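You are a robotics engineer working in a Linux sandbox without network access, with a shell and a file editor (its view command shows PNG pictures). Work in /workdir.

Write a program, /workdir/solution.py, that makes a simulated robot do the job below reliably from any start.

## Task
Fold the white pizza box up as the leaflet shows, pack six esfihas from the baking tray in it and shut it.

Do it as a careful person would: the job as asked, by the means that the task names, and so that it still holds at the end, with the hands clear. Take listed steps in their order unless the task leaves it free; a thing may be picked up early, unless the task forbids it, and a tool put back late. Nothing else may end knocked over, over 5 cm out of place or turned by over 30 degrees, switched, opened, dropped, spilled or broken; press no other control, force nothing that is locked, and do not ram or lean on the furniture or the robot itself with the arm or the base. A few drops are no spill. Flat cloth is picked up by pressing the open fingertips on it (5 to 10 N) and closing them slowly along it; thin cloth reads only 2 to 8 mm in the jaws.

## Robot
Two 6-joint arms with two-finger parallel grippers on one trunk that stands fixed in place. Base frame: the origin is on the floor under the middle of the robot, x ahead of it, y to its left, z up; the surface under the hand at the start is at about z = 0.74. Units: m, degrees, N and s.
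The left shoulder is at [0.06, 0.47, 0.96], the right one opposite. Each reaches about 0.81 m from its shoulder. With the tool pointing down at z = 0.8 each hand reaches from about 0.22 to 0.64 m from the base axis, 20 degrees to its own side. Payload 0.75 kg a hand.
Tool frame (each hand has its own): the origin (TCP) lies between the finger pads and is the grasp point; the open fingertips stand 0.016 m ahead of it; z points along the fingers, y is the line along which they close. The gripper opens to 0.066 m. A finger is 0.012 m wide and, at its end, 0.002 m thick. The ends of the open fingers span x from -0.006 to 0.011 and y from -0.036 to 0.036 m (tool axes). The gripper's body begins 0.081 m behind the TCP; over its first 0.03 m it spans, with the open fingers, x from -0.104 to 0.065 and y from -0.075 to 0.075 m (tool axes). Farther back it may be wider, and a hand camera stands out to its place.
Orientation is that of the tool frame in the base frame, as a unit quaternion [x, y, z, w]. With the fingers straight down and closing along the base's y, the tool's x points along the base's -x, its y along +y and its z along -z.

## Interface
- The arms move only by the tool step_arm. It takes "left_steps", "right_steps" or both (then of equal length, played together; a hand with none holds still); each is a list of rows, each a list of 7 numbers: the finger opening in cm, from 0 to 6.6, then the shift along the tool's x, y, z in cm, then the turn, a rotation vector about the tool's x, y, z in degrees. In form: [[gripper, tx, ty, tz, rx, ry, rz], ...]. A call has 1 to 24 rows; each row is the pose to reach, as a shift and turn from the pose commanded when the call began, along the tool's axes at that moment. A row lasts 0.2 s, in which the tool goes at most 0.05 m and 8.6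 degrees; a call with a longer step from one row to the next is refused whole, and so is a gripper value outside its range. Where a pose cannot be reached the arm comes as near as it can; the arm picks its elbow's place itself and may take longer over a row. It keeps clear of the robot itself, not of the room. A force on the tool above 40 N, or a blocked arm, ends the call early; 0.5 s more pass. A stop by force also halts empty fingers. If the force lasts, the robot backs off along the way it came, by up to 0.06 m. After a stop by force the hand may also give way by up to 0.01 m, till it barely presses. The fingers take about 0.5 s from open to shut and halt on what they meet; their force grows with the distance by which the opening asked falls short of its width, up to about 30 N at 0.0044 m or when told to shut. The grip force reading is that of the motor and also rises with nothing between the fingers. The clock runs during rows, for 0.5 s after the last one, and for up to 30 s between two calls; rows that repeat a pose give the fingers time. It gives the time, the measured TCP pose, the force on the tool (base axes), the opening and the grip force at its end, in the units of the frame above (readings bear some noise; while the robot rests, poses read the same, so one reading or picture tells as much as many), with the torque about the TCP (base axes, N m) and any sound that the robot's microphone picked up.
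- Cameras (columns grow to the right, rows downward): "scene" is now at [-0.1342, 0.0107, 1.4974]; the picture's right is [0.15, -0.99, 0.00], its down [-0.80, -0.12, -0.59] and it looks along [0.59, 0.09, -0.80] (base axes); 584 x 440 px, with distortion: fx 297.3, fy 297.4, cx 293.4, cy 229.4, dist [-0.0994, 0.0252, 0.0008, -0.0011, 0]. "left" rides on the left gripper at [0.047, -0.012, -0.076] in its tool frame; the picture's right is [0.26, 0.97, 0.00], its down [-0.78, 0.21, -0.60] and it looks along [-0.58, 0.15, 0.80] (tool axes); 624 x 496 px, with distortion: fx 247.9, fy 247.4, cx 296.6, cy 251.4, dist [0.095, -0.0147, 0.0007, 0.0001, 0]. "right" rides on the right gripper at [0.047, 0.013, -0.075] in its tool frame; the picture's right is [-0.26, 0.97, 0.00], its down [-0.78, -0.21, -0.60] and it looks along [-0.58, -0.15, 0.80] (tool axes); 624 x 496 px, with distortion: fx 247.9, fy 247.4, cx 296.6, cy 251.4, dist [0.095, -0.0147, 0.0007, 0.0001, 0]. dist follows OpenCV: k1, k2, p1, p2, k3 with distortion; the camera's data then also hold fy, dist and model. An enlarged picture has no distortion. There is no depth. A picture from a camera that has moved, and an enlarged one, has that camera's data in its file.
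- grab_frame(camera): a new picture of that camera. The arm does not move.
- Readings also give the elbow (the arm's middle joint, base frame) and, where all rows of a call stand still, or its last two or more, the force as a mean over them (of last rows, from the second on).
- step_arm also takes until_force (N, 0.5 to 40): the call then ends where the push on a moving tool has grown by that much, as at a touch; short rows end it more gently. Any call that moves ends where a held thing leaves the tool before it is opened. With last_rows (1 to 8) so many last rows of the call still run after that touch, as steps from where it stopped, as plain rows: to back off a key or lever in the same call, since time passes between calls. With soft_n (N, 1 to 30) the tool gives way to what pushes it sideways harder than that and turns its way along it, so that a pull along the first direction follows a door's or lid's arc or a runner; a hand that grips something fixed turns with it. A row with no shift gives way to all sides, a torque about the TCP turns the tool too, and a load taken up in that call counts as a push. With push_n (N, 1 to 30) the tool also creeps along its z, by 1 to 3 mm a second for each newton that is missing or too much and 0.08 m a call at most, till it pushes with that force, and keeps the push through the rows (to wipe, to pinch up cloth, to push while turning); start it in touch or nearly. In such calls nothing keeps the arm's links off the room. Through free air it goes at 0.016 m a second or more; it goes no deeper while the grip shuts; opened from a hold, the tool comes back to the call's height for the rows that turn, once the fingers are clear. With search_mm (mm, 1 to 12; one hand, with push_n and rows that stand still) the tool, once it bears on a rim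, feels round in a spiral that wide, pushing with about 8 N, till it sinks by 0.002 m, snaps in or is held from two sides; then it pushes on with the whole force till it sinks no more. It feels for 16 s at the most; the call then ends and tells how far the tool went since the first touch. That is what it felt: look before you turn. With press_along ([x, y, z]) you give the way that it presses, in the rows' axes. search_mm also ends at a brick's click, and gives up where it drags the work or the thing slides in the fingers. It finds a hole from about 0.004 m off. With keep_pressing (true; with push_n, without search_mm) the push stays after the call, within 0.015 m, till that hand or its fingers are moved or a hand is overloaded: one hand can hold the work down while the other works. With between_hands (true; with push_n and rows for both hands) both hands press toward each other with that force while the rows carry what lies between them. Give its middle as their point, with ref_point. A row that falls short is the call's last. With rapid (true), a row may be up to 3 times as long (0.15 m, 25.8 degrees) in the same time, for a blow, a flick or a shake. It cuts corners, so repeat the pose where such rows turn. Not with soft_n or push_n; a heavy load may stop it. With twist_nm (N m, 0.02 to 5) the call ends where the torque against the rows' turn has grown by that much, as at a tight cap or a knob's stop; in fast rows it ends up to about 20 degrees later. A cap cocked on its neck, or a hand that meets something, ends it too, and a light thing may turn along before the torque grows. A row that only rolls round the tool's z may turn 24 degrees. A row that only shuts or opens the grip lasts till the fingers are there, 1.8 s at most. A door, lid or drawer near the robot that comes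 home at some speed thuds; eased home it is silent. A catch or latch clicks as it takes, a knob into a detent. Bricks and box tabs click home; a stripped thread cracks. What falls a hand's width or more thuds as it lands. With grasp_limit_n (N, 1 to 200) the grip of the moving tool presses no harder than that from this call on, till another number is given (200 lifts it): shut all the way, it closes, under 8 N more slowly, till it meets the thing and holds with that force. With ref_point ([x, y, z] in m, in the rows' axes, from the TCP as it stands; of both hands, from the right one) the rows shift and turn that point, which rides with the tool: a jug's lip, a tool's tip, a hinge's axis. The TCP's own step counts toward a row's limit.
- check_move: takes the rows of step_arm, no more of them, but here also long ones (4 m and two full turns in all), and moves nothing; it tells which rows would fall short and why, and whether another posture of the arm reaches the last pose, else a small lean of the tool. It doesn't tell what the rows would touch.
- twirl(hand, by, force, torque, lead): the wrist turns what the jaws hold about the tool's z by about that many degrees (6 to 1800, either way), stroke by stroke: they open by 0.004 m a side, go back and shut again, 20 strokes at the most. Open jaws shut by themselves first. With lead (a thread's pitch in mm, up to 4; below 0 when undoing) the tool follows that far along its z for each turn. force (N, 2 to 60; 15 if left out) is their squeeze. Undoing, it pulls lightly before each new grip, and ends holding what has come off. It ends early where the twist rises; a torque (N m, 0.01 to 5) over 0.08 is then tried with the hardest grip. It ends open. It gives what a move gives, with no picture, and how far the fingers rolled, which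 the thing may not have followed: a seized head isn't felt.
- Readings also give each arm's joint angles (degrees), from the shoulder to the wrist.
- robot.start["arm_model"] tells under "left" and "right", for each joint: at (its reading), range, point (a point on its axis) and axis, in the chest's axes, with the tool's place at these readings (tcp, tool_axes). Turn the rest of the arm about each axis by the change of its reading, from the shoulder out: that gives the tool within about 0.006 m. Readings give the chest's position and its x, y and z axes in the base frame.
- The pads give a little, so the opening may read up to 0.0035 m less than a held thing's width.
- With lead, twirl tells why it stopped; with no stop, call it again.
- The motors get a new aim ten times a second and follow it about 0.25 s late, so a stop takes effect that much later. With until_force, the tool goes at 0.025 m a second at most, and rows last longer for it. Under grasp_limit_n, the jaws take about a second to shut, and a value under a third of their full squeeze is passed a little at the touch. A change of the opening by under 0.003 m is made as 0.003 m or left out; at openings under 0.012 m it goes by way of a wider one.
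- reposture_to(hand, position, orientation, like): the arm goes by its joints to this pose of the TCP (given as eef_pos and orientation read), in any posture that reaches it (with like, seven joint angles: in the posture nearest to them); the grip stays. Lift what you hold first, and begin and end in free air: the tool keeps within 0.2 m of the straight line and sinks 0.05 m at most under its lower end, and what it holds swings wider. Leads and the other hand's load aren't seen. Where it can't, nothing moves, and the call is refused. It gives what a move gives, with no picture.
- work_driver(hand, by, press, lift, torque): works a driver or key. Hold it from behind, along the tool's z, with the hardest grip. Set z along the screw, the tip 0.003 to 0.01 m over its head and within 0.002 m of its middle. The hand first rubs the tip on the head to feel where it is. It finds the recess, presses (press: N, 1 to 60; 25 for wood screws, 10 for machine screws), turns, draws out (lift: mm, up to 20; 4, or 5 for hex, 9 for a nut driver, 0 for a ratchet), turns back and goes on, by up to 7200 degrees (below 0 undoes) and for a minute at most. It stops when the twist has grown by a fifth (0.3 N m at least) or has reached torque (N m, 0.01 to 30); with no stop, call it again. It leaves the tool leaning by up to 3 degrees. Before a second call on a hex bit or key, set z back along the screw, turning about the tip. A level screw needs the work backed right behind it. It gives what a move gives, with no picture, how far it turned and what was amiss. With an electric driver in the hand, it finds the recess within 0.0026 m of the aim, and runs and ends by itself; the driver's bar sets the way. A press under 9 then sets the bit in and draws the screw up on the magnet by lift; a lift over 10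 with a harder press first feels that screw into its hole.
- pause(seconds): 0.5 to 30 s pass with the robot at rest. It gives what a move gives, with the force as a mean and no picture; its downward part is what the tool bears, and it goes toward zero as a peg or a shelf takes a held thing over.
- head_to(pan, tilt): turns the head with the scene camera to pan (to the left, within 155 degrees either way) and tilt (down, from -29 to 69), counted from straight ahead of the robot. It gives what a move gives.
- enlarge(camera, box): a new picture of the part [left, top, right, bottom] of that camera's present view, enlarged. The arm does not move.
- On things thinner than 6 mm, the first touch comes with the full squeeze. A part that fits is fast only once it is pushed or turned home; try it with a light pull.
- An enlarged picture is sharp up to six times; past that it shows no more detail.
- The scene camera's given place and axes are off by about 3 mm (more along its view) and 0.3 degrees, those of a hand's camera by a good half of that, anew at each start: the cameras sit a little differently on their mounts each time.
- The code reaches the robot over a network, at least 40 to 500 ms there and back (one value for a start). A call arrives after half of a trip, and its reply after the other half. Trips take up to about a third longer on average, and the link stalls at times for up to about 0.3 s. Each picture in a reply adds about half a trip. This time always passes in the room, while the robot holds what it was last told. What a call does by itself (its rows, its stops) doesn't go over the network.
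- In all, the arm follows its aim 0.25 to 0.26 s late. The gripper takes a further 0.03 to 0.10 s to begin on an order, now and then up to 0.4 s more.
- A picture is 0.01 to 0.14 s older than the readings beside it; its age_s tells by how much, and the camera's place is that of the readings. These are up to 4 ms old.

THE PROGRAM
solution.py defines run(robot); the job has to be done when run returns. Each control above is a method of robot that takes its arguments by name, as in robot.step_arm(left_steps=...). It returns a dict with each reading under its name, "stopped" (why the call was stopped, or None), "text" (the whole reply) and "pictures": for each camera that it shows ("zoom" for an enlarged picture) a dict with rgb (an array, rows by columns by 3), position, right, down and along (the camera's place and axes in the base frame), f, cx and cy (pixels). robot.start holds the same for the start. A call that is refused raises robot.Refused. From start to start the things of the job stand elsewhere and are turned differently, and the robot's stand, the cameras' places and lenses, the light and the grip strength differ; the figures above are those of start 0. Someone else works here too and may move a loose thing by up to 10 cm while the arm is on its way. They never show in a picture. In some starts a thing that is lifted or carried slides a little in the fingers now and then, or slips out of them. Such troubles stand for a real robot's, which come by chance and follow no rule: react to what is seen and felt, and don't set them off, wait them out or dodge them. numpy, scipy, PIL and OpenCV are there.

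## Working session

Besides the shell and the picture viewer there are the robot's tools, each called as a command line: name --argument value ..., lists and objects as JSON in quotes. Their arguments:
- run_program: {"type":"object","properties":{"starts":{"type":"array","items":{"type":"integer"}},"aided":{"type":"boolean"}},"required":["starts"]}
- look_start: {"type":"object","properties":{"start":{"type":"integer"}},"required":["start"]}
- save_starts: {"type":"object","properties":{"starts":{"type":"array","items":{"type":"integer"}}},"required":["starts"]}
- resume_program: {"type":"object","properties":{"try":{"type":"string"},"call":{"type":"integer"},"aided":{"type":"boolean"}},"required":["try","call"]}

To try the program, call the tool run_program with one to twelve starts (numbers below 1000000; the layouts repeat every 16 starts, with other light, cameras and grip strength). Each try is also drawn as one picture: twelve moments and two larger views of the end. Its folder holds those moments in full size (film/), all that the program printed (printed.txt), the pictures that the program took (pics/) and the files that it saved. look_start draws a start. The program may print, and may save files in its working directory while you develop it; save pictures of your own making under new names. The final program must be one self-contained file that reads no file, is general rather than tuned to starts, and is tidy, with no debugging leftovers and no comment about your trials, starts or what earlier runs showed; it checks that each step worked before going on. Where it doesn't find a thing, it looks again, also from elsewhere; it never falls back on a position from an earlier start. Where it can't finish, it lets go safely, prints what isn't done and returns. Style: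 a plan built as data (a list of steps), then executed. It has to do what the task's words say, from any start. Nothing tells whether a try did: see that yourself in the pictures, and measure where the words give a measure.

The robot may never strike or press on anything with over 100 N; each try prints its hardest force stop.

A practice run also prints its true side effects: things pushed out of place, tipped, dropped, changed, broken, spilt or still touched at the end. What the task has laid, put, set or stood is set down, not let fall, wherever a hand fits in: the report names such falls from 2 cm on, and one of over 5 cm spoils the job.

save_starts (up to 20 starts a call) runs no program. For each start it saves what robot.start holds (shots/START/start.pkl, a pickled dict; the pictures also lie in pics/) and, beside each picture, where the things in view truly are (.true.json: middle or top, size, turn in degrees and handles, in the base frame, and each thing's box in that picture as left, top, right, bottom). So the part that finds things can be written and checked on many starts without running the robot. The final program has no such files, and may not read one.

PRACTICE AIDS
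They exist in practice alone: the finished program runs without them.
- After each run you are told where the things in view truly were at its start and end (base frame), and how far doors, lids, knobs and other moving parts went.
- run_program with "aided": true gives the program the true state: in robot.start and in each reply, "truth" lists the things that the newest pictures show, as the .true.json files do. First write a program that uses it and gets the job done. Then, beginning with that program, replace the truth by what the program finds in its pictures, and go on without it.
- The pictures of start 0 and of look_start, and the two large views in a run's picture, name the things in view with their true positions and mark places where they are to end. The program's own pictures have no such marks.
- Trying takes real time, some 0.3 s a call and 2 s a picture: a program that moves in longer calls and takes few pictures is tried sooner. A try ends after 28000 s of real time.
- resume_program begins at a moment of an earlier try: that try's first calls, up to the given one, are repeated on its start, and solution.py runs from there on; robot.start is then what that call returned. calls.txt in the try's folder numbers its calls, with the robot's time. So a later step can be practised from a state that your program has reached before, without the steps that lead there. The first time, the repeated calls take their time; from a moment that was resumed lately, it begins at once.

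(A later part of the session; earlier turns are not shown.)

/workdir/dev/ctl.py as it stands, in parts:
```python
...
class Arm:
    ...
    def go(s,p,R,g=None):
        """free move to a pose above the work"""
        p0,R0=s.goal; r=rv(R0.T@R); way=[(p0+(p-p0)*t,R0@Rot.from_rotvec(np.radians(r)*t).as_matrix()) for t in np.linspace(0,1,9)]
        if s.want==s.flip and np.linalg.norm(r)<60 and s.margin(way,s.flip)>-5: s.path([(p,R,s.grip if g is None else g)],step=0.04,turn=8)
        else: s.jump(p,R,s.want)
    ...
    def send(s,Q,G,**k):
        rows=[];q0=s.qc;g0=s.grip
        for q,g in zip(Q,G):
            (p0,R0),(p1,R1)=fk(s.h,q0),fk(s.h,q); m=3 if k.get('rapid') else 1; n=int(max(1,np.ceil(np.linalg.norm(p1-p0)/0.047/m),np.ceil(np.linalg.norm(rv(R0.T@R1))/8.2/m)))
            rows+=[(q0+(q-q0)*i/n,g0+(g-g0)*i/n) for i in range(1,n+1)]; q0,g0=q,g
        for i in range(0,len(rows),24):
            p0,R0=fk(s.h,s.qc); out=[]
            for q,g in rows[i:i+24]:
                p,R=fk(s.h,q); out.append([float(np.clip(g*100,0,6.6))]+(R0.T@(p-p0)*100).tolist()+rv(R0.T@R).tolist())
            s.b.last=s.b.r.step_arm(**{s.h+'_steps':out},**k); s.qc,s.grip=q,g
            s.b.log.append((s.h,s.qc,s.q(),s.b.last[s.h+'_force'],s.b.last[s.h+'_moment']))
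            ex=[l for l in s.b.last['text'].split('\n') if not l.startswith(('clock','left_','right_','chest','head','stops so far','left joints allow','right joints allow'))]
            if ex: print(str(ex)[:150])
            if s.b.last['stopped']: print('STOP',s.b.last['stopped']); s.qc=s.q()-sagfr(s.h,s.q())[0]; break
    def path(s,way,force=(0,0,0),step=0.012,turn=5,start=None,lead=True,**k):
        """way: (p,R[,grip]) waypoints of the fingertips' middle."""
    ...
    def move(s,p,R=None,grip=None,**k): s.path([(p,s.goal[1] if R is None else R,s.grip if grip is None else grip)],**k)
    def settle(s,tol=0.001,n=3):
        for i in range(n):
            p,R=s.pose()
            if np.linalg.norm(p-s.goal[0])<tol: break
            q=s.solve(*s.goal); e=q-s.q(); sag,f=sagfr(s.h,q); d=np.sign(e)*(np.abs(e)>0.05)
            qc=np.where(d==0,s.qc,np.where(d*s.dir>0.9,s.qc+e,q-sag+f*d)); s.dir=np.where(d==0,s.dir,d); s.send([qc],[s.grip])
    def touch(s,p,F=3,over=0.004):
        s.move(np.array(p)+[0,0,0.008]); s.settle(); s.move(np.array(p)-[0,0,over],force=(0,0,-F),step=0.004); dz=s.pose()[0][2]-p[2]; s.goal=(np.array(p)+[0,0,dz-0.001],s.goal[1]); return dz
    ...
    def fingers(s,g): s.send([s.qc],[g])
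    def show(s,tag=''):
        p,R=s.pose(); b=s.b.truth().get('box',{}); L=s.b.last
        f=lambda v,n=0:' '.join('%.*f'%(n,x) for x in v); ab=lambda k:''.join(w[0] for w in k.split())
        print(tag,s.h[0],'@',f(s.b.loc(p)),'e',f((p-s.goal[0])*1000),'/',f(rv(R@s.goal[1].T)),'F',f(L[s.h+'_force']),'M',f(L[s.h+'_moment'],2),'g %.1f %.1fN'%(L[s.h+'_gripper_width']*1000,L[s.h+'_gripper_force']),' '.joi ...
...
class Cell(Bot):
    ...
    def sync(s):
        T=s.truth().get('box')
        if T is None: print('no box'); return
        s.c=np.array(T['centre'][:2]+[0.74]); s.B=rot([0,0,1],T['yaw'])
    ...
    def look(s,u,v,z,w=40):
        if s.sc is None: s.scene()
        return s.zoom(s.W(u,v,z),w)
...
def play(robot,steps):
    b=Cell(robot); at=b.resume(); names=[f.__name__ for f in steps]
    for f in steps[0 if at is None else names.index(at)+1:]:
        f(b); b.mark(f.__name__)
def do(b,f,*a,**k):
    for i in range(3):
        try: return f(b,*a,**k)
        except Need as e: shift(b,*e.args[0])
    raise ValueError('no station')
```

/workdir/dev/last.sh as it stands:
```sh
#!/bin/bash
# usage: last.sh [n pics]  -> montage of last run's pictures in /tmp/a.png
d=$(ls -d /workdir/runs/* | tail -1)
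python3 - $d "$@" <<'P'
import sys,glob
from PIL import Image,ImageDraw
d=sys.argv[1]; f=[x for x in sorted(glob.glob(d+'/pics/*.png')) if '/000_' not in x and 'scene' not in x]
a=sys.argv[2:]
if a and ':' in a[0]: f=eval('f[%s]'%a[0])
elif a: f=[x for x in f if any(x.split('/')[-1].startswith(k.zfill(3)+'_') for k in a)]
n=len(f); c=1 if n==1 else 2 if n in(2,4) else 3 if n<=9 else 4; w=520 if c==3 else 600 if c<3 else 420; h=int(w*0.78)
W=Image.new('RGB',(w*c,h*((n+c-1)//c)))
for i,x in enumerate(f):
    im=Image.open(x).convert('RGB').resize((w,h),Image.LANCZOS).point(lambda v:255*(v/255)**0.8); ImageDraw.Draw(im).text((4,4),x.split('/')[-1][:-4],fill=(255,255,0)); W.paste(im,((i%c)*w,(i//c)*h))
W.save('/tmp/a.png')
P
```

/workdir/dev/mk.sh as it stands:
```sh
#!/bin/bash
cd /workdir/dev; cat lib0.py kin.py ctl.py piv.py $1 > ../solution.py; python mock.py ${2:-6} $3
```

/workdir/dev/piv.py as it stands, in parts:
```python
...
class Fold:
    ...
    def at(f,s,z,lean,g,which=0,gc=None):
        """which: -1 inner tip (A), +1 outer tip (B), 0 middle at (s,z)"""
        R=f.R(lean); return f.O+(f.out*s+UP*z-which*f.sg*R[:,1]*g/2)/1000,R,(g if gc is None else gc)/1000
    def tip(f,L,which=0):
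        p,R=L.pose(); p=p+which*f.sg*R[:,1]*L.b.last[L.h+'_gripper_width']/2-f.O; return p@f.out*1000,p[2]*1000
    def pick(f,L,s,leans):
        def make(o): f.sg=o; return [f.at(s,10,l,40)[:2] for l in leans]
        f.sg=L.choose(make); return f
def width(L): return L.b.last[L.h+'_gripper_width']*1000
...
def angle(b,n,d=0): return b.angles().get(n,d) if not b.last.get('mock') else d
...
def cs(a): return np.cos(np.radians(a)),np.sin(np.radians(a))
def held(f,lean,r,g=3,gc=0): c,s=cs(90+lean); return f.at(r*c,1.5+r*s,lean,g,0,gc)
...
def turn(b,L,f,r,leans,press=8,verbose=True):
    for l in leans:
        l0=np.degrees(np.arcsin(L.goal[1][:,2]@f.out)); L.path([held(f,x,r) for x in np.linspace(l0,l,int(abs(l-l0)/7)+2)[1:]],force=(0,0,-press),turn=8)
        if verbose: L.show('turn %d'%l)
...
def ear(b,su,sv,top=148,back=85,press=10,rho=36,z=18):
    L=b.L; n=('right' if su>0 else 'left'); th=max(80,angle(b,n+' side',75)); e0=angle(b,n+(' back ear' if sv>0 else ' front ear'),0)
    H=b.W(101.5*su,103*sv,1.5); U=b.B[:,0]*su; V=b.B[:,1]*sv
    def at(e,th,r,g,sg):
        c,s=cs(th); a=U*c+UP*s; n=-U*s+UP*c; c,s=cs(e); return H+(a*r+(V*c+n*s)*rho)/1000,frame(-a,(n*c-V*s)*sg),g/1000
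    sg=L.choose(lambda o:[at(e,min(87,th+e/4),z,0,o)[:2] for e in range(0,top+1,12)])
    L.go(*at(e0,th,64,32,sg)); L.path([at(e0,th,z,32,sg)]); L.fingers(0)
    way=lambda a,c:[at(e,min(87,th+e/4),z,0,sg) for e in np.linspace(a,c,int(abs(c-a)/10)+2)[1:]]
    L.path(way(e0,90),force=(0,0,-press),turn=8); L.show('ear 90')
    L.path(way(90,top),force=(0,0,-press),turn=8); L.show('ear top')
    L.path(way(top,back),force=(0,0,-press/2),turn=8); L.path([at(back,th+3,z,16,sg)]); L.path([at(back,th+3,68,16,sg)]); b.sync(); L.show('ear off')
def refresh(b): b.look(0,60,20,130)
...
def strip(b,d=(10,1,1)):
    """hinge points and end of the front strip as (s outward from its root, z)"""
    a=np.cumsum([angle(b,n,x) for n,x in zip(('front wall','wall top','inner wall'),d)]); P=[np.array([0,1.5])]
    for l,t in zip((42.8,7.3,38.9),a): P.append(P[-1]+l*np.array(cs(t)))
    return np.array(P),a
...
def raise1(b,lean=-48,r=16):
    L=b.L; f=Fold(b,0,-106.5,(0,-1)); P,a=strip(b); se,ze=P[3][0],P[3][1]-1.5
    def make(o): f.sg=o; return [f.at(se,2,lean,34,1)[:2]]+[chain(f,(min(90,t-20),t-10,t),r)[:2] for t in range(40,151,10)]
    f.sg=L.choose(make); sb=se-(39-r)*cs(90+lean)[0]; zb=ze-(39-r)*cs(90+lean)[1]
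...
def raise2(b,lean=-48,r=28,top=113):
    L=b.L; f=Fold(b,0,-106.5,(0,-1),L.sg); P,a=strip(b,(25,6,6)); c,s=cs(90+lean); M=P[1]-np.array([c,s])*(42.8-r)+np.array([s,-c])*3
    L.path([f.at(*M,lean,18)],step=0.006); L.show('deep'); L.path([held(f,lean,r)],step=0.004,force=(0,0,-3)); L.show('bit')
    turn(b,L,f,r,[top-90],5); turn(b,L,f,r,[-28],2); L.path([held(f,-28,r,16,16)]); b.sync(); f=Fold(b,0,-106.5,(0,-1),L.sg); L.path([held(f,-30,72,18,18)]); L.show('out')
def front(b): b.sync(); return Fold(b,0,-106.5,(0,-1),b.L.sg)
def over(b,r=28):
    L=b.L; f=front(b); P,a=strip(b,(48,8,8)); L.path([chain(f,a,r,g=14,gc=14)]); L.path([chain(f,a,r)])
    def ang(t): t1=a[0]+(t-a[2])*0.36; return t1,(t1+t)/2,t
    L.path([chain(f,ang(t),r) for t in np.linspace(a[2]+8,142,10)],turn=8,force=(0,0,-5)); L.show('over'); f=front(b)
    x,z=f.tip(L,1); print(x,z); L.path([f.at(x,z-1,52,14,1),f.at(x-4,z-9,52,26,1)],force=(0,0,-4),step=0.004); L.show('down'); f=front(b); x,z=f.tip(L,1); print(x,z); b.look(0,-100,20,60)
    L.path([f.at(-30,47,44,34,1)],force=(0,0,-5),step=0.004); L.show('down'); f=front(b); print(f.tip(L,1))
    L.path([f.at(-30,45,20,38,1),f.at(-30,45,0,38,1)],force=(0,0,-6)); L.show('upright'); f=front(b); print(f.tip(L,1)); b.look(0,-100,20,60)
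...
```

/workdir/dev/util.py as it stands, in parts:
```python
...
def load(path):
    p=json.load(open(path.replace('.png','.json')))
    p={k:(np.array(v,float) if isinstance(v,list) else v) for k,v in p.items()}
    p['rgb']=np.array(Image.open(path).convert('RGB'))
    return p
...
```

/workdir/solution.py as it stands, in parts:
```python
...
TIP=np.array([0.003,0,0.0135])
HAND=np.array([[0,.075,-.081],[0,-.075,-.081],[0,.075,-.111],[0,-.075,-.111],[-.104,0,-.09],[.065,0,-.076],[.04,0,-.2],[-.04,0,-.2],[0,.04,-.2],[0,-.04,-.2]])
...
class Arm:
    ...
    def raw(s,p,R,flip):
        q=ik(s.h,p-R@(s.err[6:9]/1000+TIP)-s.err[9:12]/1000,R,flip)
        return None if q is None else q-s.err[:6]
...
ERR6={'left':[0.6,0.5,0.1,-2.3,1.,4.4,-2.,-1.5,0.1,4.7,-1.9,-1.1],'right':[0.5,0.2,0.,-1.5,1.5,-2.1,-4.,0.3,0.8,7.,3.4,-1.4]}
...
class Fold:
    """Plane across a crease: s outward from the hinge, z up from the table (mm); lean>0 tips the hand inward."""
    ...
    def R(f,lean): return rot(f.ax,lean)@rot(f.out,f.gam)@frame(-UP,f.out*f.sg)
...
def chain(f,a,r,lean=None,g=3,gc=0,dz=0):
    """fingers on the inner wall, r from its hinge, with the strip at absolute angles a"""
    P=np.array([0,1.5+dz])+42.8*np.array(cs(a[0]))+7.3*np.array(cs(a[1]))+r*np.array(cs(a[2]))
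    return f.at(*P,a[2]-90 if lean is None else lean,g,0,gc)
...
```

View /tmp/a.png

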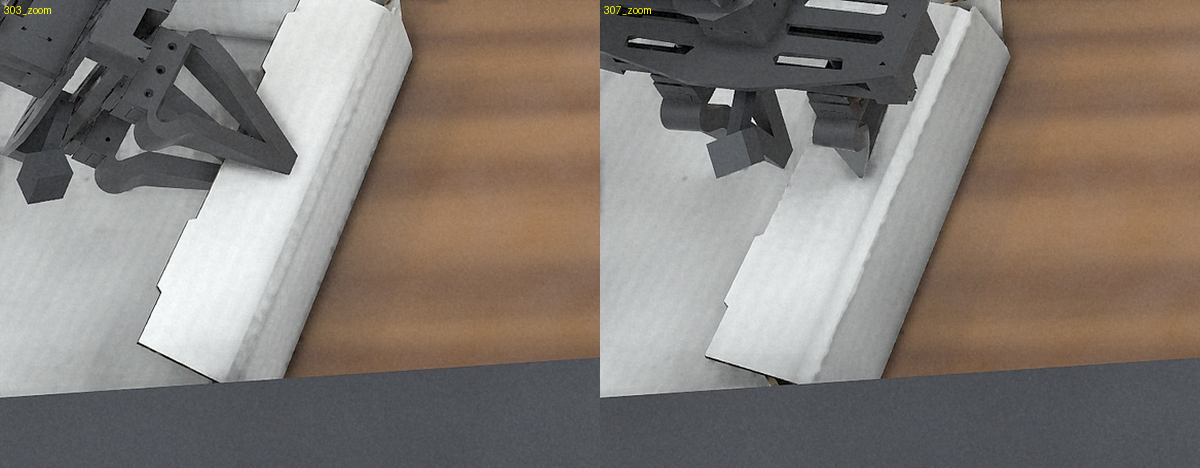

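```bash
cd /workdir/dev
cat > /tmp/t.py <<'E'
import runpy,numpy as np,pickle,glob
G=runpy.run_path('/workdir/solution.py'); globals().update(G)
st=pickle.load(open(glob.glob('/workdir/state/457.00_*')[0],'rb')); print(st['L']['sg'],st['L']['flip'])
class B:
    last=pickle.load(open('/workdir/shots/6/start.pkl','rb'))
    def W(s,u,v,z): return s.c+s.B@np.array([u,v,z])/1000
b=B(); b.c=st['c']; b.B=st['B']; L=Arm(b,'left',ERR6['left'])
for sg in(1,-1):
  f=Fold(b,0,-106.5,(0,-1),sg)
  for t in(60,90,120,140,155,170):
    t1=49+(t-65)*.29; p,R,g=chain(f,(t1,(t1+t)/2,t),28); print(sg,t,L.raw(p,R,False).round(),((p+(HAND-TIP)@R.T)[:,2].min()-.74).round(3))
E
python /tmp/t.py
```

```text
-1 False
1 60 [  61.   28.  106.  -17.   70. -123.] 0.108
1 90 [  46.   10.  126.    2.   42. -148.] 0.162
1 120 [ 23.   8. 139.  55.  37. 146.] 0.116
1 140 [  8.  18. 141.  75.  52. 112.] 0.07
1 155 [ -0.  30. 138.  78.  66.  97.] 0.033
1 170 [ -5.  44. 133.  77.  80.  88.] -0.003
-1 60 [ 60.  28. 105. -17.  71.  57.] 0.108
-1 90 [ 46.  11. 125.   2.  43.  32.] 0.162
-1 120 [ 23.   8. 138.  54.  37. -34.] 0.116
-1 140 [  8.  19. 140.  74.  53. -68.] 0.07
-1 155 [ -0.  31. 137.  78.  66. -82.] 0.033
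-1 170 [ -5.  44. 132.  77.  80. -91.] -0.003
```

```bash
cd /workdir/dev; python - <<'E'
s=open('piv.py').read()
a=s.index("def over(")
s=s[:a]+'''def over(b,r=28,top=162):
    L=b.L; f=front(b); P,a=strip(b,(48,8,8)); L.path([chain(f,a,r,g=14,gc=14)]); L.path([chain(f,a,r)])
    def ang(t): t1=a[0]+(t-a[2])*0.29; return t1,(t1+t)/2,t
    L.path([chain(f,ang(t),r) for t in np.linspace(a[2]+8,top,13)],turn=8,force=(0,0,-5)); L.show('over'); f=front(b); l=top-90
    x,z=f.tip(L,1); print(x,z); L.path([f.at(x-1,z-2,l,8,1),f.at(-29,z-8,l-6,14,1),f.at(-32,43,l-20,20,1)],force=(0,0,-4),step=0.004); L.show('down'); f=front(b); x,z=f.tip(L,1); print(x,z); b.look(0,-100,20,60)
    L.path([f.at(-32,41,30,24,1),f.at(-32,38,-4,24,1)],force=(0,0,-5)); L.show('upright'); f=front(b); print(f.tip(L,1)); b.look(0,-100,20,60)
def tuck(b):
    L=b.L; f=front(b)
    L.path([f.at(-32,38,-4,2,1)],force=(0,0,-5),step=0.002); L.path([f.at(-34,37,25,2,-1)],force=(0,0,-5)); L.path([f.at(-34,37,25,g,-1) for g in range(8,48,6)],force=(0,0,-5)); L.show('swapped'); f=front(b); print(f.tip(L,-1))
    L.path([f.at(-33,32,10,40,-1),f.at(-28,24,0,32,-1)],force=(0,0,-5),step=0.005); L.show('half'); b.look(0,-100,20,60); f=front(b); print(f.tip(L,-1))
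    L.path([f.at(-20,18,0,22,-1),f.at(-9,15,0,10,-1,0)],force=(0,0,-4),step=0.004); L.show('shut'); print(b.last['text'][-200:])
    L.path([f.at(-9,13,0,10,-1,0)],force=(0,0,-12),step=0.004); L.show('pressed'); b.look(0,-100,20,60)
    L.fingers(0.03); L.move(L.goal[0]+[0,0,0.08]); L.show('off'); b.look(0,-100,20,60)
'''
open('piv.py','w').write(s)
E
cat > e18.py <<'E'
def raiseB(b): b.L.sg=1
def overA(b): b.look(0,-100,20,60); over(b)
def tuckA(b): tuck(b)
def run(robot): play(robot,[raiseB,overA,tuckA])
E
./mk.sh e18.py 6 .31,.36,-10 | tail -1
```

```text
(no output)
```

resume_program --try "038_start6" --call 248 --aided true

```text
start 6: the program ran to its end; ended at 488 s after 20 calls; force stops 5, the hardest at 61 N; side effects: none; picture: runs/039_start6/film.png
truly, at the start (base frame, m): white pizza box middle [0.413, 0.142, 0.741], turned 1.0 degrees; esfiha middle [0.474, -0.345, 0.753], turned 1.0 degrees; white pizza box inside top [0.412, 0.144, 0.743], turned 1.0 degrees; esfiha middle [0.397, -0.318, 0.753], turned 51.0 degrees; esfiha middle [0.502, -0.268, 0.753], turned -99.0 degrees; esfiha middle [0.452, -0.163, 0.753], turned -149.0 degrees; esfiha middle [0.424, -0.24, 0.753], turned -49.0 degrees; esfiha middle [0.529, -0.19, 0.753], turned 161.0 degrees; white pizza box front wall middle [0.415, 0.014, 0.741], turned to -0.0 degrees (shut 90.0, open 0.0); white pizza box left front ear middle [0.292, 0.01, 0.741], turned to 0.0 degrees (shut 90.0, open 0.0); white pizza box wall top middle [0.416, -0.011, 0.741], turned to 0.0 degrees (shut 90.0, open 0.0); white pizza box inner wall middle [0.416, -0.035, 0.741], turned to 0.0 degrees (shut 90.0, open 0.0); white pizza box left side middle [0.289, 0.14, 0.741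], turned to 0.0 degrees (shut 90.0, open 0.0); white pizza box right front ear middle [0.538, 0.014, 0.741], turned to 0.0 degrees (shut 90.0, open 0.0); white pizza box right side middle [0.536, 0.145, 0.741], turned to 0.0 degrees (shut 90.0, open 0.0); baking tray middle [0.463, -0.254, 0.744], turned 161.0 degrees
truly, at the end (base frame, m): white pizza box middle [0.323, 0.326, 0.741], turned -10.0 degrees; esfiha middle [0.474, -0.345, 0.753], turned 1.0 degrees; white pizza box inside top [0.324, 0.327, 0.743], turned -10.0 degrees; esfiha middle [0.397, -0.318, 0.753], turned 51.0 degrees; esfiha middle [0.502, -0.268, 0.753], turned -99.0 degrees; esfiha middle [0.452, -0.163, 0.753], turned -149.0 degrees; esfiha middle [0.424, -0.24, 0.753], turned -49.0 degrees; esfiha middle [0.529, -0.19, 0.753], turned 161.0 degrees; white pizza box inner wall middle [0.302, 0.206, 0.8], turned to 45.8 degrees (shut 90.0, open 0.0); white pizza box wall top middle [0.3, 0.195, 0.779], turned to 25.9 degrees (shut 90.0, open 0.0); white pizza box front wall middle [0.302, 0.208, 0.759], turned to 53.3 degrees (shut 90.0, open 0.0); white pizza box left front ear middle [0.222, 0.233, 0.771], turned to 77.0 degrees (shut 90.0, open 0.0); white pizza box right side middle [0.429, 0.307, 0.762], turned to 75.4 degrees (shut 90.0, open 0.0); white pizza box left side middle [0.216, 0.345, 0.762], turned to 70.5 degrees (shut 90.0, open 0.0); white pizza box right back ear middle [0.425, 0.419, 0.768], turned to 75.5 degrees (shut 90.0, open 0.0); white pizza box left back ear middle [0.258, 0.449, 0.77], turned to 75.5 degrees (shut 90.0, open 0.0)
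truly, parts that move: white pizza box front wall turns from 90 (shut) to 0 (open) degrees: -0 at the start, -0 to 94.7 on the way, 53.3 at the end; white pizza box left front ear turns from 90 (shut) to 0 (open) degrees: 0 at the start, 0 to 126.4 on the way, 77 at the end; white pizza box wall top turns from 90 (shut) to 0 (open) degrees: 0 at the start, 0 to 49.2 on the way, 25.9 at the end; white pizza box inner wall turns from 90 (shut) to 0 (open) degrees: 0 at the start, 0 to 85.8 on the way, 45.8 at the end; white pizza box left side turns from 90 (shut) to 0 (open) degrees: 0 at the start, 0 to 83.6 on the way, 70.5 at the end; white pizza box right front ear turns from 90 (shut) to 0 (open) degrees: 0 at the start, 0 to 119.8 on the way, 76.8 at the end; white pizza box right side turns from 90 (shut) to 0 (open) degrees: 0 at the start, 0 to 83.5 on the way, 75.4 at the end; white pizza box right back ear turns from 90 (shut) to 0 (open) degrees: 75.7 at the start, 75.5 to 75.7 on the way, 75.5 at the end
e on the tool passed its limit at 42 N (the readings are from after the stop); the commanded pose is now the measured one
['stopped in row 4 (left hand): the force on the tool passed its limit at 44 N (the readings are from after the stop); the commanded pose is now the m
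STOP stopped in row 4 (left hand): the force on the tool passed its limit at 44 N (the readings are from after the stop); the commanded pose is now the measured one
swapped l @ 4 -80 52 e 6 12 5 / 1 -2 -1 F 2 -2 5 M 0.04 0.03 0.10 g 19.1 0.1N iw=44 wt=49 fw=93 rfe=119 lfe=126 rs=84 ls=84 rbe=76 box 324 357 741 -9.0  
(np.float64(-34.80539799923067), np.float64(47.78924332339951))
['stopped in row 4 (left hand): the force on the tool passed its limit at 49 N (the readings are from after the stop); the commanded pose is now the m
STOP stopped in row 4 (left hand): the force on the tool passed its limit at 49 N (the readings are from after the stop); the commanded pose is now the measured one
half l @ 4 -87 56 e 5 7 32 / -22 2 -0 F 2 -2 3 M 0.08 0.04 0.04 g 41.9 0.1N iw=46 wt=48 fw=92 rfe=107 lfe=122 rs=83 ls=83 rbe=76 box 329 360 741 -9.0  
(np.float64(-35.44983099339775), np.float64(48.10075334358655))
['stopped in row 4 (left hand): the force on the tool passed its limit at 61 N (the readings are from after the stop); the commanded pose is now the m
STOP stopped in row 4 (left hand): the force on the tool passed its limit at 61 N (the readings are from after the stop); the commanded pose is now the measured one
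shut l @ 3 -90 50 e 5 12 35 / -13 2 2 F 3 -4 2 M 0.00 0.08 -0.02 g 28.1 0.1N iw=52 wt=44 fw=92 lfe=112 rs=82 ls=83 rbe=76 lbe=76 box 330 356 741 -10.0  
.5]
stops so far: 4, the hardest at 61 N
stopped in row 4 (left hand): the force on the tool passed its limit at 61 N (the readings are from after the stop); the commanded pose is now the measured one
['stopped in row 3 (left hand): the force on the tool passed its limit at 49 N (the readings are from after the stop); the commanded pose is now the m
STOP stopped in row 3 (left hand): the force on the tool passed its limit at 49 N (the readings are from after the stop); the commanded pose is now the measured one
pressed l @ 5 -93 33 e 7 8 20 / -5 1 4 F 2 -3 1 M 0.00 -0.05 0.01 g 0.0 0.1N iw=86 wt=39 fw=90 lfe=92 rs=83 ls=83 rbe=76 lbe=76 box 330 341 741 -9.0  
off l @ -2 -99 92 e -2 3 -1 / 0 0 1 F 0 1 -4 M -0.06 -0.02 -0.05 g 30.0 0.1N iw=46 wt=26 fw=53 rfe=77 lfe=77 rs=75 ls=70 rbe=76 box 323 326 741 -10.0  
MARK tuckA clock 487.5
```

```bash
cd /workdir; head -12 runs/039_start6/printed.txt | cut -c1-170; cat runs/039_start6/calls.txt | tail -21 | tr '\n' ';'; dev/last.sh 1:5
```

```text
over l @ -1 -83 57 e -1 3 -2 / 1 -0 0 F -4 2 12 M 0.12 0.13 -0.06 g 2.3 20.9N iw=37 wt=48 fw=74 rfe=92 lfe=96 rs=72 ls=69 rbe=76 box 313 368 741 -11.0  
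-19.378755436071373 57.797545123729144
down l @ 1 -67 41 e 1 2 6 / -1 -0 1 F 0 7 16 M -0.57 0.19 -0.17 g 22.8 5.8N iw=36 wt=45 fw=94 rfe=118 lfe=123 rs=78 ls=77 rbe=76 box 315 364 741 -10.0  
-36.64647301577503 50.32048810717149
upright l @ 7 -68 50 e 6 -6 11 / -1 -2 0 F -8 6 34 M -0.30 0.37 -0.03 g 23.4 0.1N iw=42 wt=46 fw=94 rfe=119 lfe=126 rs=81 ls=80 rbe=76 box 319 357 741 -9.0  
(np.float64(-33.48429306777475), np.float64(49.33883270123873))
MARK overA clock 472.0
['stopped in row 7 (left hand): the force on the tool passed its limit at 42 N (the readings are from after the stop); the commanded pose is now the m
STOP stopped in row 7 (left hand): the force on the tool passed its limit at 42 N (the readings are from after the stop); the commanded pose is now the measured one
['stopped in row 4 (left hand): the force on the tool passed its limit at 44 N (the readings are from after the stop); the commanded pose is now the m
STOP stopped in row 4 (left hand): the force on the tool passed its limit at 44 N (the readings are from after the stop); the commanded pose is now the measured one
swapped l @ 4 -80 52 e 6 12 5 / 1 -2 -1 F 2 -2 5 M 0.04 0.03 0.10 g 19.1 0.1N iw=44 wt=49 fw=93 rfe=119 lfe=126 rs=84 ls=84 rbe=76 box 324 357 741 -9.0  
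248 457.0 s step_arm;249 457.3 s grab_frame;250 457.7 s enlarge;251 459.6 s step_arm;252 461.3 s step_arm;253 465.1 s step_arm;254 468.3 s step_arm;255 468.6 s enlarge;256 472.0 s step_arm;257 472.2 s enlarge;258 475.3 s step_arm;259 477.4 s step_arm;260 478.8 s step_arm;261 480.2 s step_arm;262 480.5 s enlarge;263 482.1 s step_arm;264 483.6 s step_arm;265 483.9 s enlarge;266 485.1 s step_arm;267 487.5 s step_arm;268 487.8 s enlarge;
```

View /tmp/a.png

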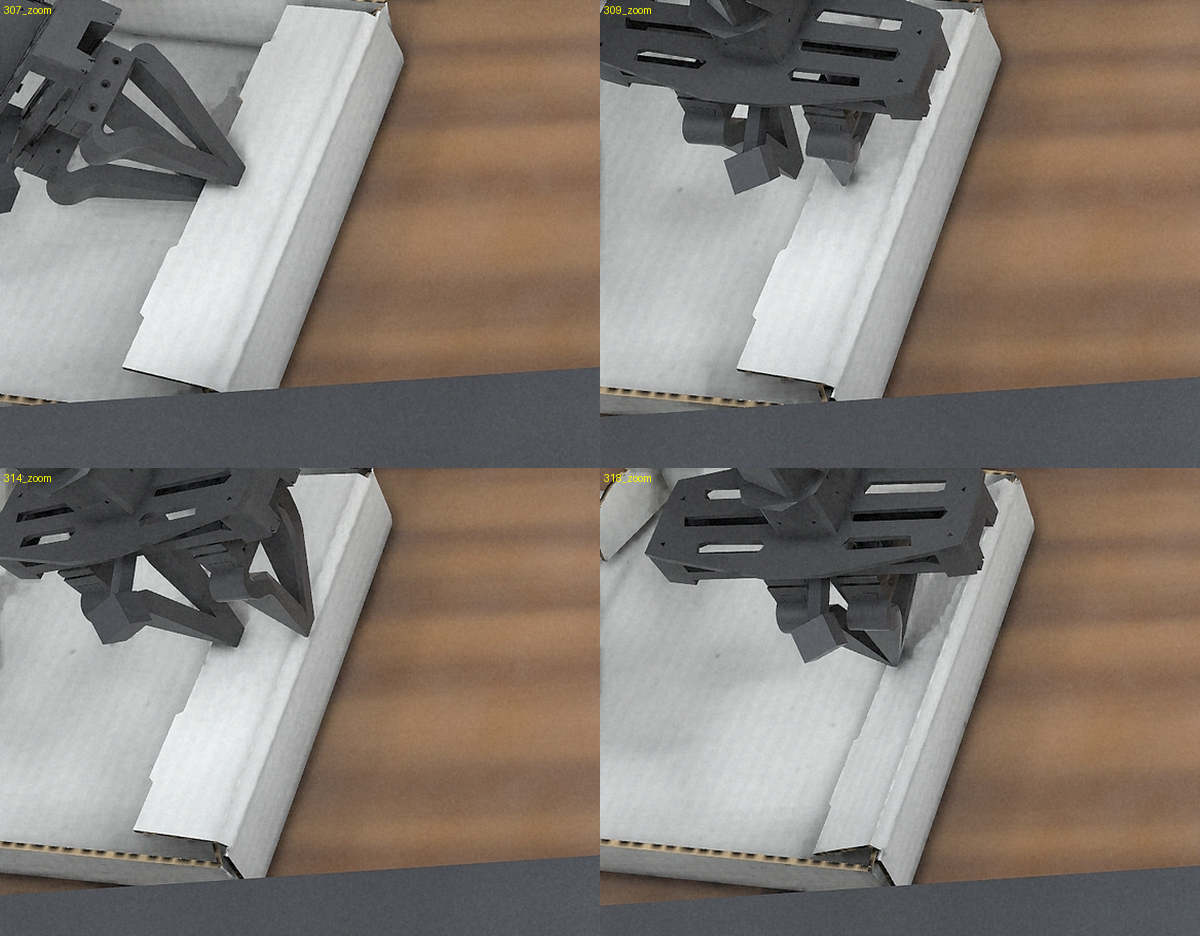

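```bash
cd /workdir/dev
cat >> piv.py <<'E'
def overbend(b,L,f,r,top,press=8):
    """from a shallow pinch: turn, then the outer tip carries the flap on while the inner one stands on the card"""
    turn(b,L,f,r,[54],press,False); way=[]
    for phi,g in((146,14),(148,22),((148+top)/2,24),(top,24)):
        c,s=cs(phi); z=3+r*s; way.append(f.at(r*c,z-1,min(54,np.degrees(np.arcsin(min(1,(z-3)/g)))),g,1))
    L.path(way,force=(0,0,-press-3),step=0.004); L.show('flat'); print(np.round(f.tip(L,1)),np.round(f.tip(L,-1)))
    L.path([f.at(r*cs(150)[0],3+r*cs(150)[1],15,24,1),f.at(-12,30,5,26,1),f.at(8,36,0,30,1),f.at(12,65,0,30,1)]); b.sync(); L.show('off')
def side3(b,su,v=30,top=160,r=28):
    L=b.L; th=angle(b,'right side' if su>0 else 'left side',72); f=Fold(b,101.5*su,v,(su,0)).pick(L,0,range(-10,60,8)); l=max(th-90,-10)
    L.go(*held(f,l,65,26,26)); L.path([held(f,l,r,26,26)]); L.settle(); L.fingers(0); overbend(b,L,f,r,top)
E
cat > e19.py <<'E'
def side2(b): pass
def overs(b): refresh(b); do(b,side3,-1); refresh(b); do(b,side3,1)
def ears(b):
    for k in((-1,-1),(-1,1),(1,-1),(1,1)): refresh(b); do(b,ear,*k)
def run(robot): play(robot,[side2,overs])
E
./mk.sh e19.py 6 .447,.165,1; grep -n " 268.3" ../runs/031_start6/calls.txt
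```

```text
mock ok, calls 24 ['4 0 0', '-1 0 0', 'station [ 0.41  0.17 10.  ] 12.0', '15 -2 0', '12 0 0']
156:156 268.3 s step_arm
```

resume_program --try "031_start6" --call 156 --aided true

```text
start 6: the program ran to its end; ended at 314 s after 25 calls; force stops 0; side effects: none; picture: runs/040_start6/film.png
truly, at the start (base frame, m): white pizza box middle [0.413, 0.142, 0.741], turned 1.0 degrees; esfiha middle [0.474, -0.345, 0.753], turned 1.0 degrees; white pizza box inside top [0.412, 0.144, 0.743], turned 1.0 degrees; esfiha middle [0.397, -0.318, 0.753], turned 51.0 degrees; esfiha middle [0.502, -0.268, 0.753], turned -99.0 degrees; esfiha middle [0.452, -0.163, 0.753], turned -149.0 degrees; esfiha middle [0.424, -0.24, 0.753], turned -49.0 degrees; esfiha middle [0.529, -0.19, 0.753], turned 161.0 degrees; white pizza box front wall middle [0.415, 0.014, 0.741], turned to -0.0 degrees (shut 90.0, open 0.0); white pizza box left front ear middle [0.292, 0.01, 0.741], turned to 0.0 degrees (shut 90.0, open 0.0); white pizza box wall top middle [0.416, -0.011, 0.741], turned to 0.0 degrees (shut 90.0, open 0.0); white pizza box inner wall middle [0.416, -0.035, 0.741], turned to 0.0 degrees (shut 90.0, open 0.0); white pizza box left side middle [0.289, 0.14, 0.741], turned to 0.0 degrees (shut 90.0, open 0.0); white pizza box right front ear middle [0.538, 0.014, 0.741], turned to 0.0 degrees (shut 90.0, open 0.0); white pizza box right side middle [0.536, 0.145, 0.741], turned to 0.0 degrees (shut 90.0, open 0.0); baking tray middle [0.463, -0.254, 0.744], turned 161.0 degrees
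truly, at the end (base frame, m): white pizza box middle [0.401, 0.185, 0.742], turned 11.0 degrees; esfiha middle [0.474, -0.345, 0.753], turned 1.0 degrees; white pizza box inside top [0.401, 0.187, 0.743], turned 11.0 degrees; esfiha middle [0.397, -0.318, 0.753], turned 51.0 degrees; esfiha middle [0.502, -0.268, 0.753], turned -99.0 degrees; esfiha middle [0.452, -0.163, 0.753], turned -149.0 degrees; esfiha middle [0.424, -0.24, 0.753], turned -49.0 degrees; esfiha middle [0.529, -0.19, 0.753], turned 161.0 degrees; white pizza box right side middle [0.504, 0.205, 0.763], turned to 80.2 degrees (shut 90.0, open 0.0); white pizza box right back ear middle [0.479, 0.33, 0.763], turned to 2.1 degrees (shut 90.0, open 0.0); white pizza box right front ear middle [0.529, 0.078, 0.763], turned to -0.7 degrees (shut 90.0, open 0.0); white pizza box back wall middle [0.376, 0.311, 0.742], turned to -0.0 degrees (shut 90.0, open 0.0); leaflet middle [0.716, 0.259, 0.873], turned -79.0 degrees; white pizza box front wall middle [0.426, 0.059, 0.742], turned to 0.0 degrees (shut 90.0, open 0.0); white pizza box wall top middle [0.43, 0.035, 0.742], turned to 0.1 degrees (shut 90.0, open 0.0); white pizza box left side middle [0.296, 0.165, 0.763], turned to 76.2 degrees (shut 90.0, open 0.0)
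truly, parts that move: white pizza box front wall turns from 90 (shut) to 0 (open) degrees: -0 at the start, -0 to 0.9 on the way, 0 at the end; white pizza box left front ear turns from 90 (shut) to 0 (open) degrees: 0 at the start, -3.7 to 1.2 on the way, -0.8 at the end; white pizza box wall top turns from 90 (shut) to 0 (open) degrees: 0 at the start, 0 to 0.1 on the way, 0.1 at the end; white pizza box inner wall turns from 90 (shut) to 0 (open) degrees: 0 at the start, 0 to 0 on the way, 0 at the end; white pizza box left side turns from 90 (shut) to 0 (open) degrees: 0 at the start, -0.1 to 139 on the way, 76.2 at the end; white pizza box right front ear turns from 90 (shut) to 0 (open) degrees: 0 at the start, -5.2 to 0 on the way, -0.7 at the end; white pizza box right side turns from 90 (shut) to 0 (open) degrees: 0 at the start, 0 to 138.7 on the way, 80.2 at the end; white pizza box right back ear turns from 90 (shut) to 0 (open) degrees: 8.1 at the start, -5.4 to 8.5 on the way, 2.1 at the end
choose 4 0 0
flat l @ -70 26 7 e -6 -4 1 / -0 0 -0 F 1 -2 9 M -0.04 0.30 -0.03 g 25.7 1.5N ls=123 rs=72 rbe=8 box 459 163 741 2.0  
[-20.  13.] [-43.   2.]
off l @ -128 37 65 e 0 0 -0 / 0 -0 0 F 1 1 -4 M -0.07 0.02 -0.02 g 30.0 0.1N ls=73 rs=72 rbe=8 box 480 172 742 7.0  
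choose -12 0 0
choose station [ 0.42  0.19 10.  ] 12.0
choose 15 -2 0
shifted l @ -113 49 67 e 0 -0 -1 / -0 0 -0 F -0 0 -4 M -0.06 -0.03 0.00 g 26.1 0.1N ls=76 rs=72 rbe=8 box 422 191 741 10.0  
choose 12 0 0
flat l @ 70 29 11 e 6 -0 5 / 0 -1 -0 F -1 1 16 M 0.08 -0.37 -0.04 g 23.8 4.4N rs=139 rbe=-5 rfe=-5 ls=76 box 423 189 741 12.0  
[-20.  16.] [-42.   6.]
off l @ 121 29 65 e 0 -1 -0 / -0 -0 -0 F 2 -2 -3 M 0.03 -0.08 0.08 g 29.7 0.1N rs=80 rbe=2 ls=76 box 401 185 742 11.0  
MARK overs clock 313.9
```

```bash
cd /workdir/dev
cat >> piv.py <<'E'
def fold(b,L,f,a,th0,top,Lf=41.8,press=18,short=4,verbose=True):
    """inner tip stands on the card, a inside the crease; the outer finger draws the flap over"""
    f.pick(L,-a+20,range(-5,52,8)); way=[]; A=np.array([-a,3.]); rt=Lf-12
    for phi in np.arange(th0,top+6,6).clip(0,top):
        c,s=cs(phi); n=np.array([s,-c])*1.5+[0,1.5]
        if phi<=135: l=min(45,(phi-th0)*0.95); g=(n+Lf*np.array([c,s])-A)@cs(l); rt=min(Lf-10,(A+g*np.array(cs(l))-n)@[c,s])
        else: d=n+rt*np.array([c,s])-A; l=min(45,np.degrees(np.arctan2(d[1],d[0]))); g=np.hypot(*d); rt-=0.8
        way.append((l,min(66,g)))
    L.go(*f.at(-a,60,0,66,-1)); L.path([f.at(-a,15,0,66,-1)]); f.O[2]+=L.touch(f.at(-a,3,0,66,-1)[0],2)-0.001; L.path([f.at(-a,3,0,66,-1)],force=(0,0,-press))
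    n=len(way)*2//3
    for part in(way[:n],way[n:]):
        L.path([f.at(-a,3,l,g,-1,g-short) for l,g in part],force=(0,0,-press),turn=8)
        if verbose: L.show('fold l=%.0f g=%.0f'%part[-1]); print(np.round(f.tip(L,1)),np.round(f.tip(L,-1)))
    a=-f.tip(L,-1)[0]; g0=width(L); L.path([f.at(-a,3,l,g,-1) for l,g in zip([30,35,35,30,22,14,6,0],np.linspace(g0+4,66,8))],force=(0,0,-press*0.6),turn=8)
    L.path([f.at(-a+4,15,0,66,-1),f.at(-a+4,60,0,66,-1)]); b.sync(); L.show('off')
def side3(b,su,v=30,top=162):
    fold(b,b.L,Fold(b,101.5*su,v,(su,0)),45,angle(b,'right side' if su>0 else 'left side',72),top)
E
cat > e19.py <<'E'
def overs(b): pass
def overs2(b): refresh(b); do(b,side3,1); refresh(b); do(b,side3,-1)
def ears(b):
    for k in((-1,-1),(-1,1),(1,-1),(1,1)): refresh(b); do(b,ear,*k)
def run(robot): play(robot,[overs,overs2])
E
./mk.sh e19.py 6 .401,.185,11; tail -1 ../runs/040_start6/calls.txt
```

```text
mock ok, calls 24 ['15 0 0', '12 0 0']
181 313.9 s step_arm
```

resume_program --try "040_start6" --call 181 --aided true

```text
start 6: the program ran to its end; ended at 355 s after 24 calls; force stops 0; side effects: none; picture: runs/041_start6/film.png
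truly, at the start (base frame, m): white pizza box middle [0.413, 0.142, 0.741], turned 1.0 degrees; esfiha middle [0.474, -0.345, 0.753], turned 1.0 degrees; white pizza box inside top [0.412, 0.144, 0.743], turned 1.0 degrees; esfiha middle [0.397, -0.318, 0.753], turned 51.0 degrees; esfiha middle [0.502, -0.268, 0.753], turned -99.0 degrees; esfiha middle [0.452, -0.163, 0.753], turned -149.0 degrees; esfiha middle [0.424, -0.24, 0.753], turned -49.0 degrees; esfiha middle [0.529, -0.19, 0.753], turned 161.0 degrees; white pizza box front wall middle [0.415, 0.014, 0.741], turned to -0.0 degrees (shut 90.0, open 0.0); white pizza box left front ear middle [0.292, 0.01, 0.741], turned to 0.0 degrees (shut 90.0, open 0.0); white pizza box wall top middle [0.416, -0.011, 0.741], turned to 0.0 degrees (shut 90.0, open 0.0); white pizza box inner wall middle [0.416, -0.035, 0.741], turned to 0.0 degrees (shut 90.0, open 0.0); white pizza box left side middle [0.289, 0.14, 0.741], turned to 0.0 degrees (shut 90.0, open 0.0); white pizza box right front ear middle [0.538, 0.014, 0.741], turned to 0.0 degrees (shut 90.0, open 0.0); white pizza box right side middle [0.536, 0.145, 0.741], turned to 0.0 degrees (shut 90.0, open 0.0); baking tray middle [0.463, -0.254, 0.744], turned 161.0 degrees
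truly, at the end (base frame, m): white pizza box middle [0.403, 0.185, 0.741], turned 11.0 degrees; esfiha middle [0.474, -0.345, 0.753], turned 1.0 degrees; white pizza box inside top [0.403, 0.187, 0.743], turned 11.0 degrees; esfiha middle [0.397, -0.318, 0.753], turned 51.0 degrees; esfiha middle [0.502, -0.268, 0.753], turned -99.0 degrees; esfiha middle [0.452, -0.163, 0.753], turned -149.0 degrees; esfiha middle [0.424, -0.24, 0.753], turned -49.0 degrees; esfiha middle [0.529, -0.19, 0.753], turned 161.0 degrees; white pizza box left side middle [0.302, 0.165, 0.763], turned to 84.4 degrees (shut 90.0, open 0.0); white pizza box left back ear middle [0.276, 0.29, 0.763], turned to -2.9 degrees (shut 90.0, open 0.0); white pizza box back wall middle [0.379, 0.311, 0.741], turned to 0.0 degrees (shut 90.0, open 0.0); white pizza box left front ear middle [0.323, 0.037, 0.762], turned to -8.5 degrees (shut 90.0, open 0.0); white pizza box front wall middle [0.428, 0.059, 0.742], turned to 0.0 degrees (shut 90.0, open 0.0); white pizza box right side middle [0.506, 0.205, 0.763], turned to 83.1 degrees (shut 90.0, open 0.0); white pizza box wall top middle [0.433, 0.035, 0.742], turned to 0.1 degrees (shut 90.0, open 0.0); white pizza box right back ear middle [0.482, 0.331, 0.763], turned to -2.5 degrees (shut 90.0, open 0.0)
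truly, parts that move: white pizza box front wall turns from 90 (shut) to 0 (open) degrees: -0 at the start, -0 to 0.9 on the way, 0 at the end; white pizza box left front ear turns from 90 (shut) to 0 (open) degrees: 0 at the start, -25.3 to 0 on the way, -8.5 at the end; white pizza box wall top turns from 90 (shut) to 0 (open) degrees: 0 at the start, 0 to 0.1 on the way, 0.1 at the end; white pizza box inner wall turns from 90 (shut) to 0 (open) degrees: 0 at the start, 0 to 0.5 on the way, 0.5 at the end; white pizza box left side turns from 90 (shut) to 0 (open) degrees: 0 at the start, 0 to 148.1 on the way, 84.4 at the end; white pizza box right front ear turns from 90 (shut) to 0 (open) degrees: 0 at the start, -16.8 to 0 on the way, -3.6 at the end; white pizza box right side turns from 90 (shut) to 0 (open) degrees: 0 at the start, 0 to 144 on the way, 83.1 at the end; white pizza box left back ear turns from 90 (shut) to 0 (open) degrees: 9.2 at the start, -26.1 to 9.2 on the way, -2.9 at the end
choose 15 0 0
fold l=45 g=33 l @ 67 30 11 e -1 -1 -1 / -1 1 0 F -2 2 27 M 0.08 0.26 0.06 g 27.4 1.9N rs=138 rbe=-6 rfe=-6 ls=76 box 403 187 741 11.0  
[-25.  23.] [-45.   4.]
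fold l=26 g=20 l @ 71 30 13 e 5 0 8 / -0 -1 0 F -0 2 17 M 0.24 -0.28 -0.01 g 18.2 4.9N rs=144 rbe=-18 rfe=-17 ls=76 box 403 187 741 11.0  
[-23.  19.] [-39.  11.]
off l @ 96 31 57 e -1 1 -0 / 0 0 -0 F 1 -1 -5 M -0.09 -0.06 0.02 g 66.0 0.1N rs=83 rbe=-2 rfe=-4 ls=76 box 404 186 742 11.0  
choose 12 0 0
fold l=45 g=36 l @ -68 30 11 e 1 0 -3 / 0 -1 0 F -11 7 29 M 0.14 -0.29 0.11 g 29.4 0.0N ls=138 lbe=-6 rs=83 lfe=-6 rbe=-2 box 402 184 741 11.0  
[-23.  23.] [-44.   3.]
fold l=24 g=21 l @ -66 30 14 e -0 -0 8 / -1 -0 0 F -1 5 30 M 0.01 0.85 -0.26 g 20.5 8.2N ls=148 lbe=-26 lfe=-25 rs=83 rbe=-2 box 402 184 741 11.0  
[-26.  19.] [-45.  11.]
off l @ -92 30 58 e 1 -0 -1 / 0 -0 0 F 0 1 -5 M -0.07 -0.03 0.00 g 66.0 0.1N ls=84 lbe=-3 lfe=-8 rs=83 rbe=-2 box 403 185 741 11.0  
MARK overs2 clock 355.1
```

```bash
cd /workdir/dev
sed -i "s/if s.b.last\['stopped'\]: print('STOP',s.b.last\['stopped'\]); s.qc=s.q()-sagfr(s.h,s.q())\[0\]; break/if s.b.last['stopped']: s.show('STOP'); s.b.look(*s.b.loc(s.pose()[0]),60); raise SystemExit/" ctl.py
cat > e19.py <<'E'
def overs2(b): pass
def ears(b):
    for k in((-1,-1),(-1,1),(1,-1),(1,1)): refresh(b); do(b,ear,*k)
def pitchF(b): refresh(b); do(b,pitch,-1,-1,44)
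def raiseA(b): b.look(0,-100,20,60); do(b,raise1)
def raiseB(b): raise2(b)
def overA(b): b.look(0,-100,20,60); over(b)
def tuckA(b): tuck(b)
def run(robot): play(robot,[overs2,ears,pitchF,raiseA,raiseB,overA,tuckA])
E
sed -i "s/L.path(way(e0,90),force=(0,0,-press),turn=8); L.show('ear 90')/L.path(way(e0,90),force=(0,0,-press),turn=8)/; s/L.path(way(90,top),force=(0,0,-press),turn=8); L.show('ear top')/L.path(way(90,top),force=(0,0,-press),turn=8)/; s/for t in range(40,151,10)\]/for t in range(40,165,10)]/; s/chain(f,(min(90,t-20),t-10,t),r)\[:2\]/chain(f,(min(76,t-20),t-30,t),28)[:2]/" piv.py
./mk.sh e19.py 6 .403,.185,11; tail -1 ../runs/041_start6/calls.txt
```

```text
mock ok, calls 94 ['15 0 0', '-4 0 0', 'station [0.45 0.13 0.  ] 12.0', '15 -3 0', '12 -1 0', '-14 0 0', 'station [0.33 0.25 0.  ] 13.0', '-2 -1 0', '13 0 0', '15 -1 0', '2 -1 0', 'station [0.35 0.25 0.  ] 12.0', '15 0 0', '12 -1 0', '-21 -1 0', 'station [  0.35   0.33 -20.  ] 13.0', '15 0 0', '13 -1 0']
205 355.1 s step_arm
```

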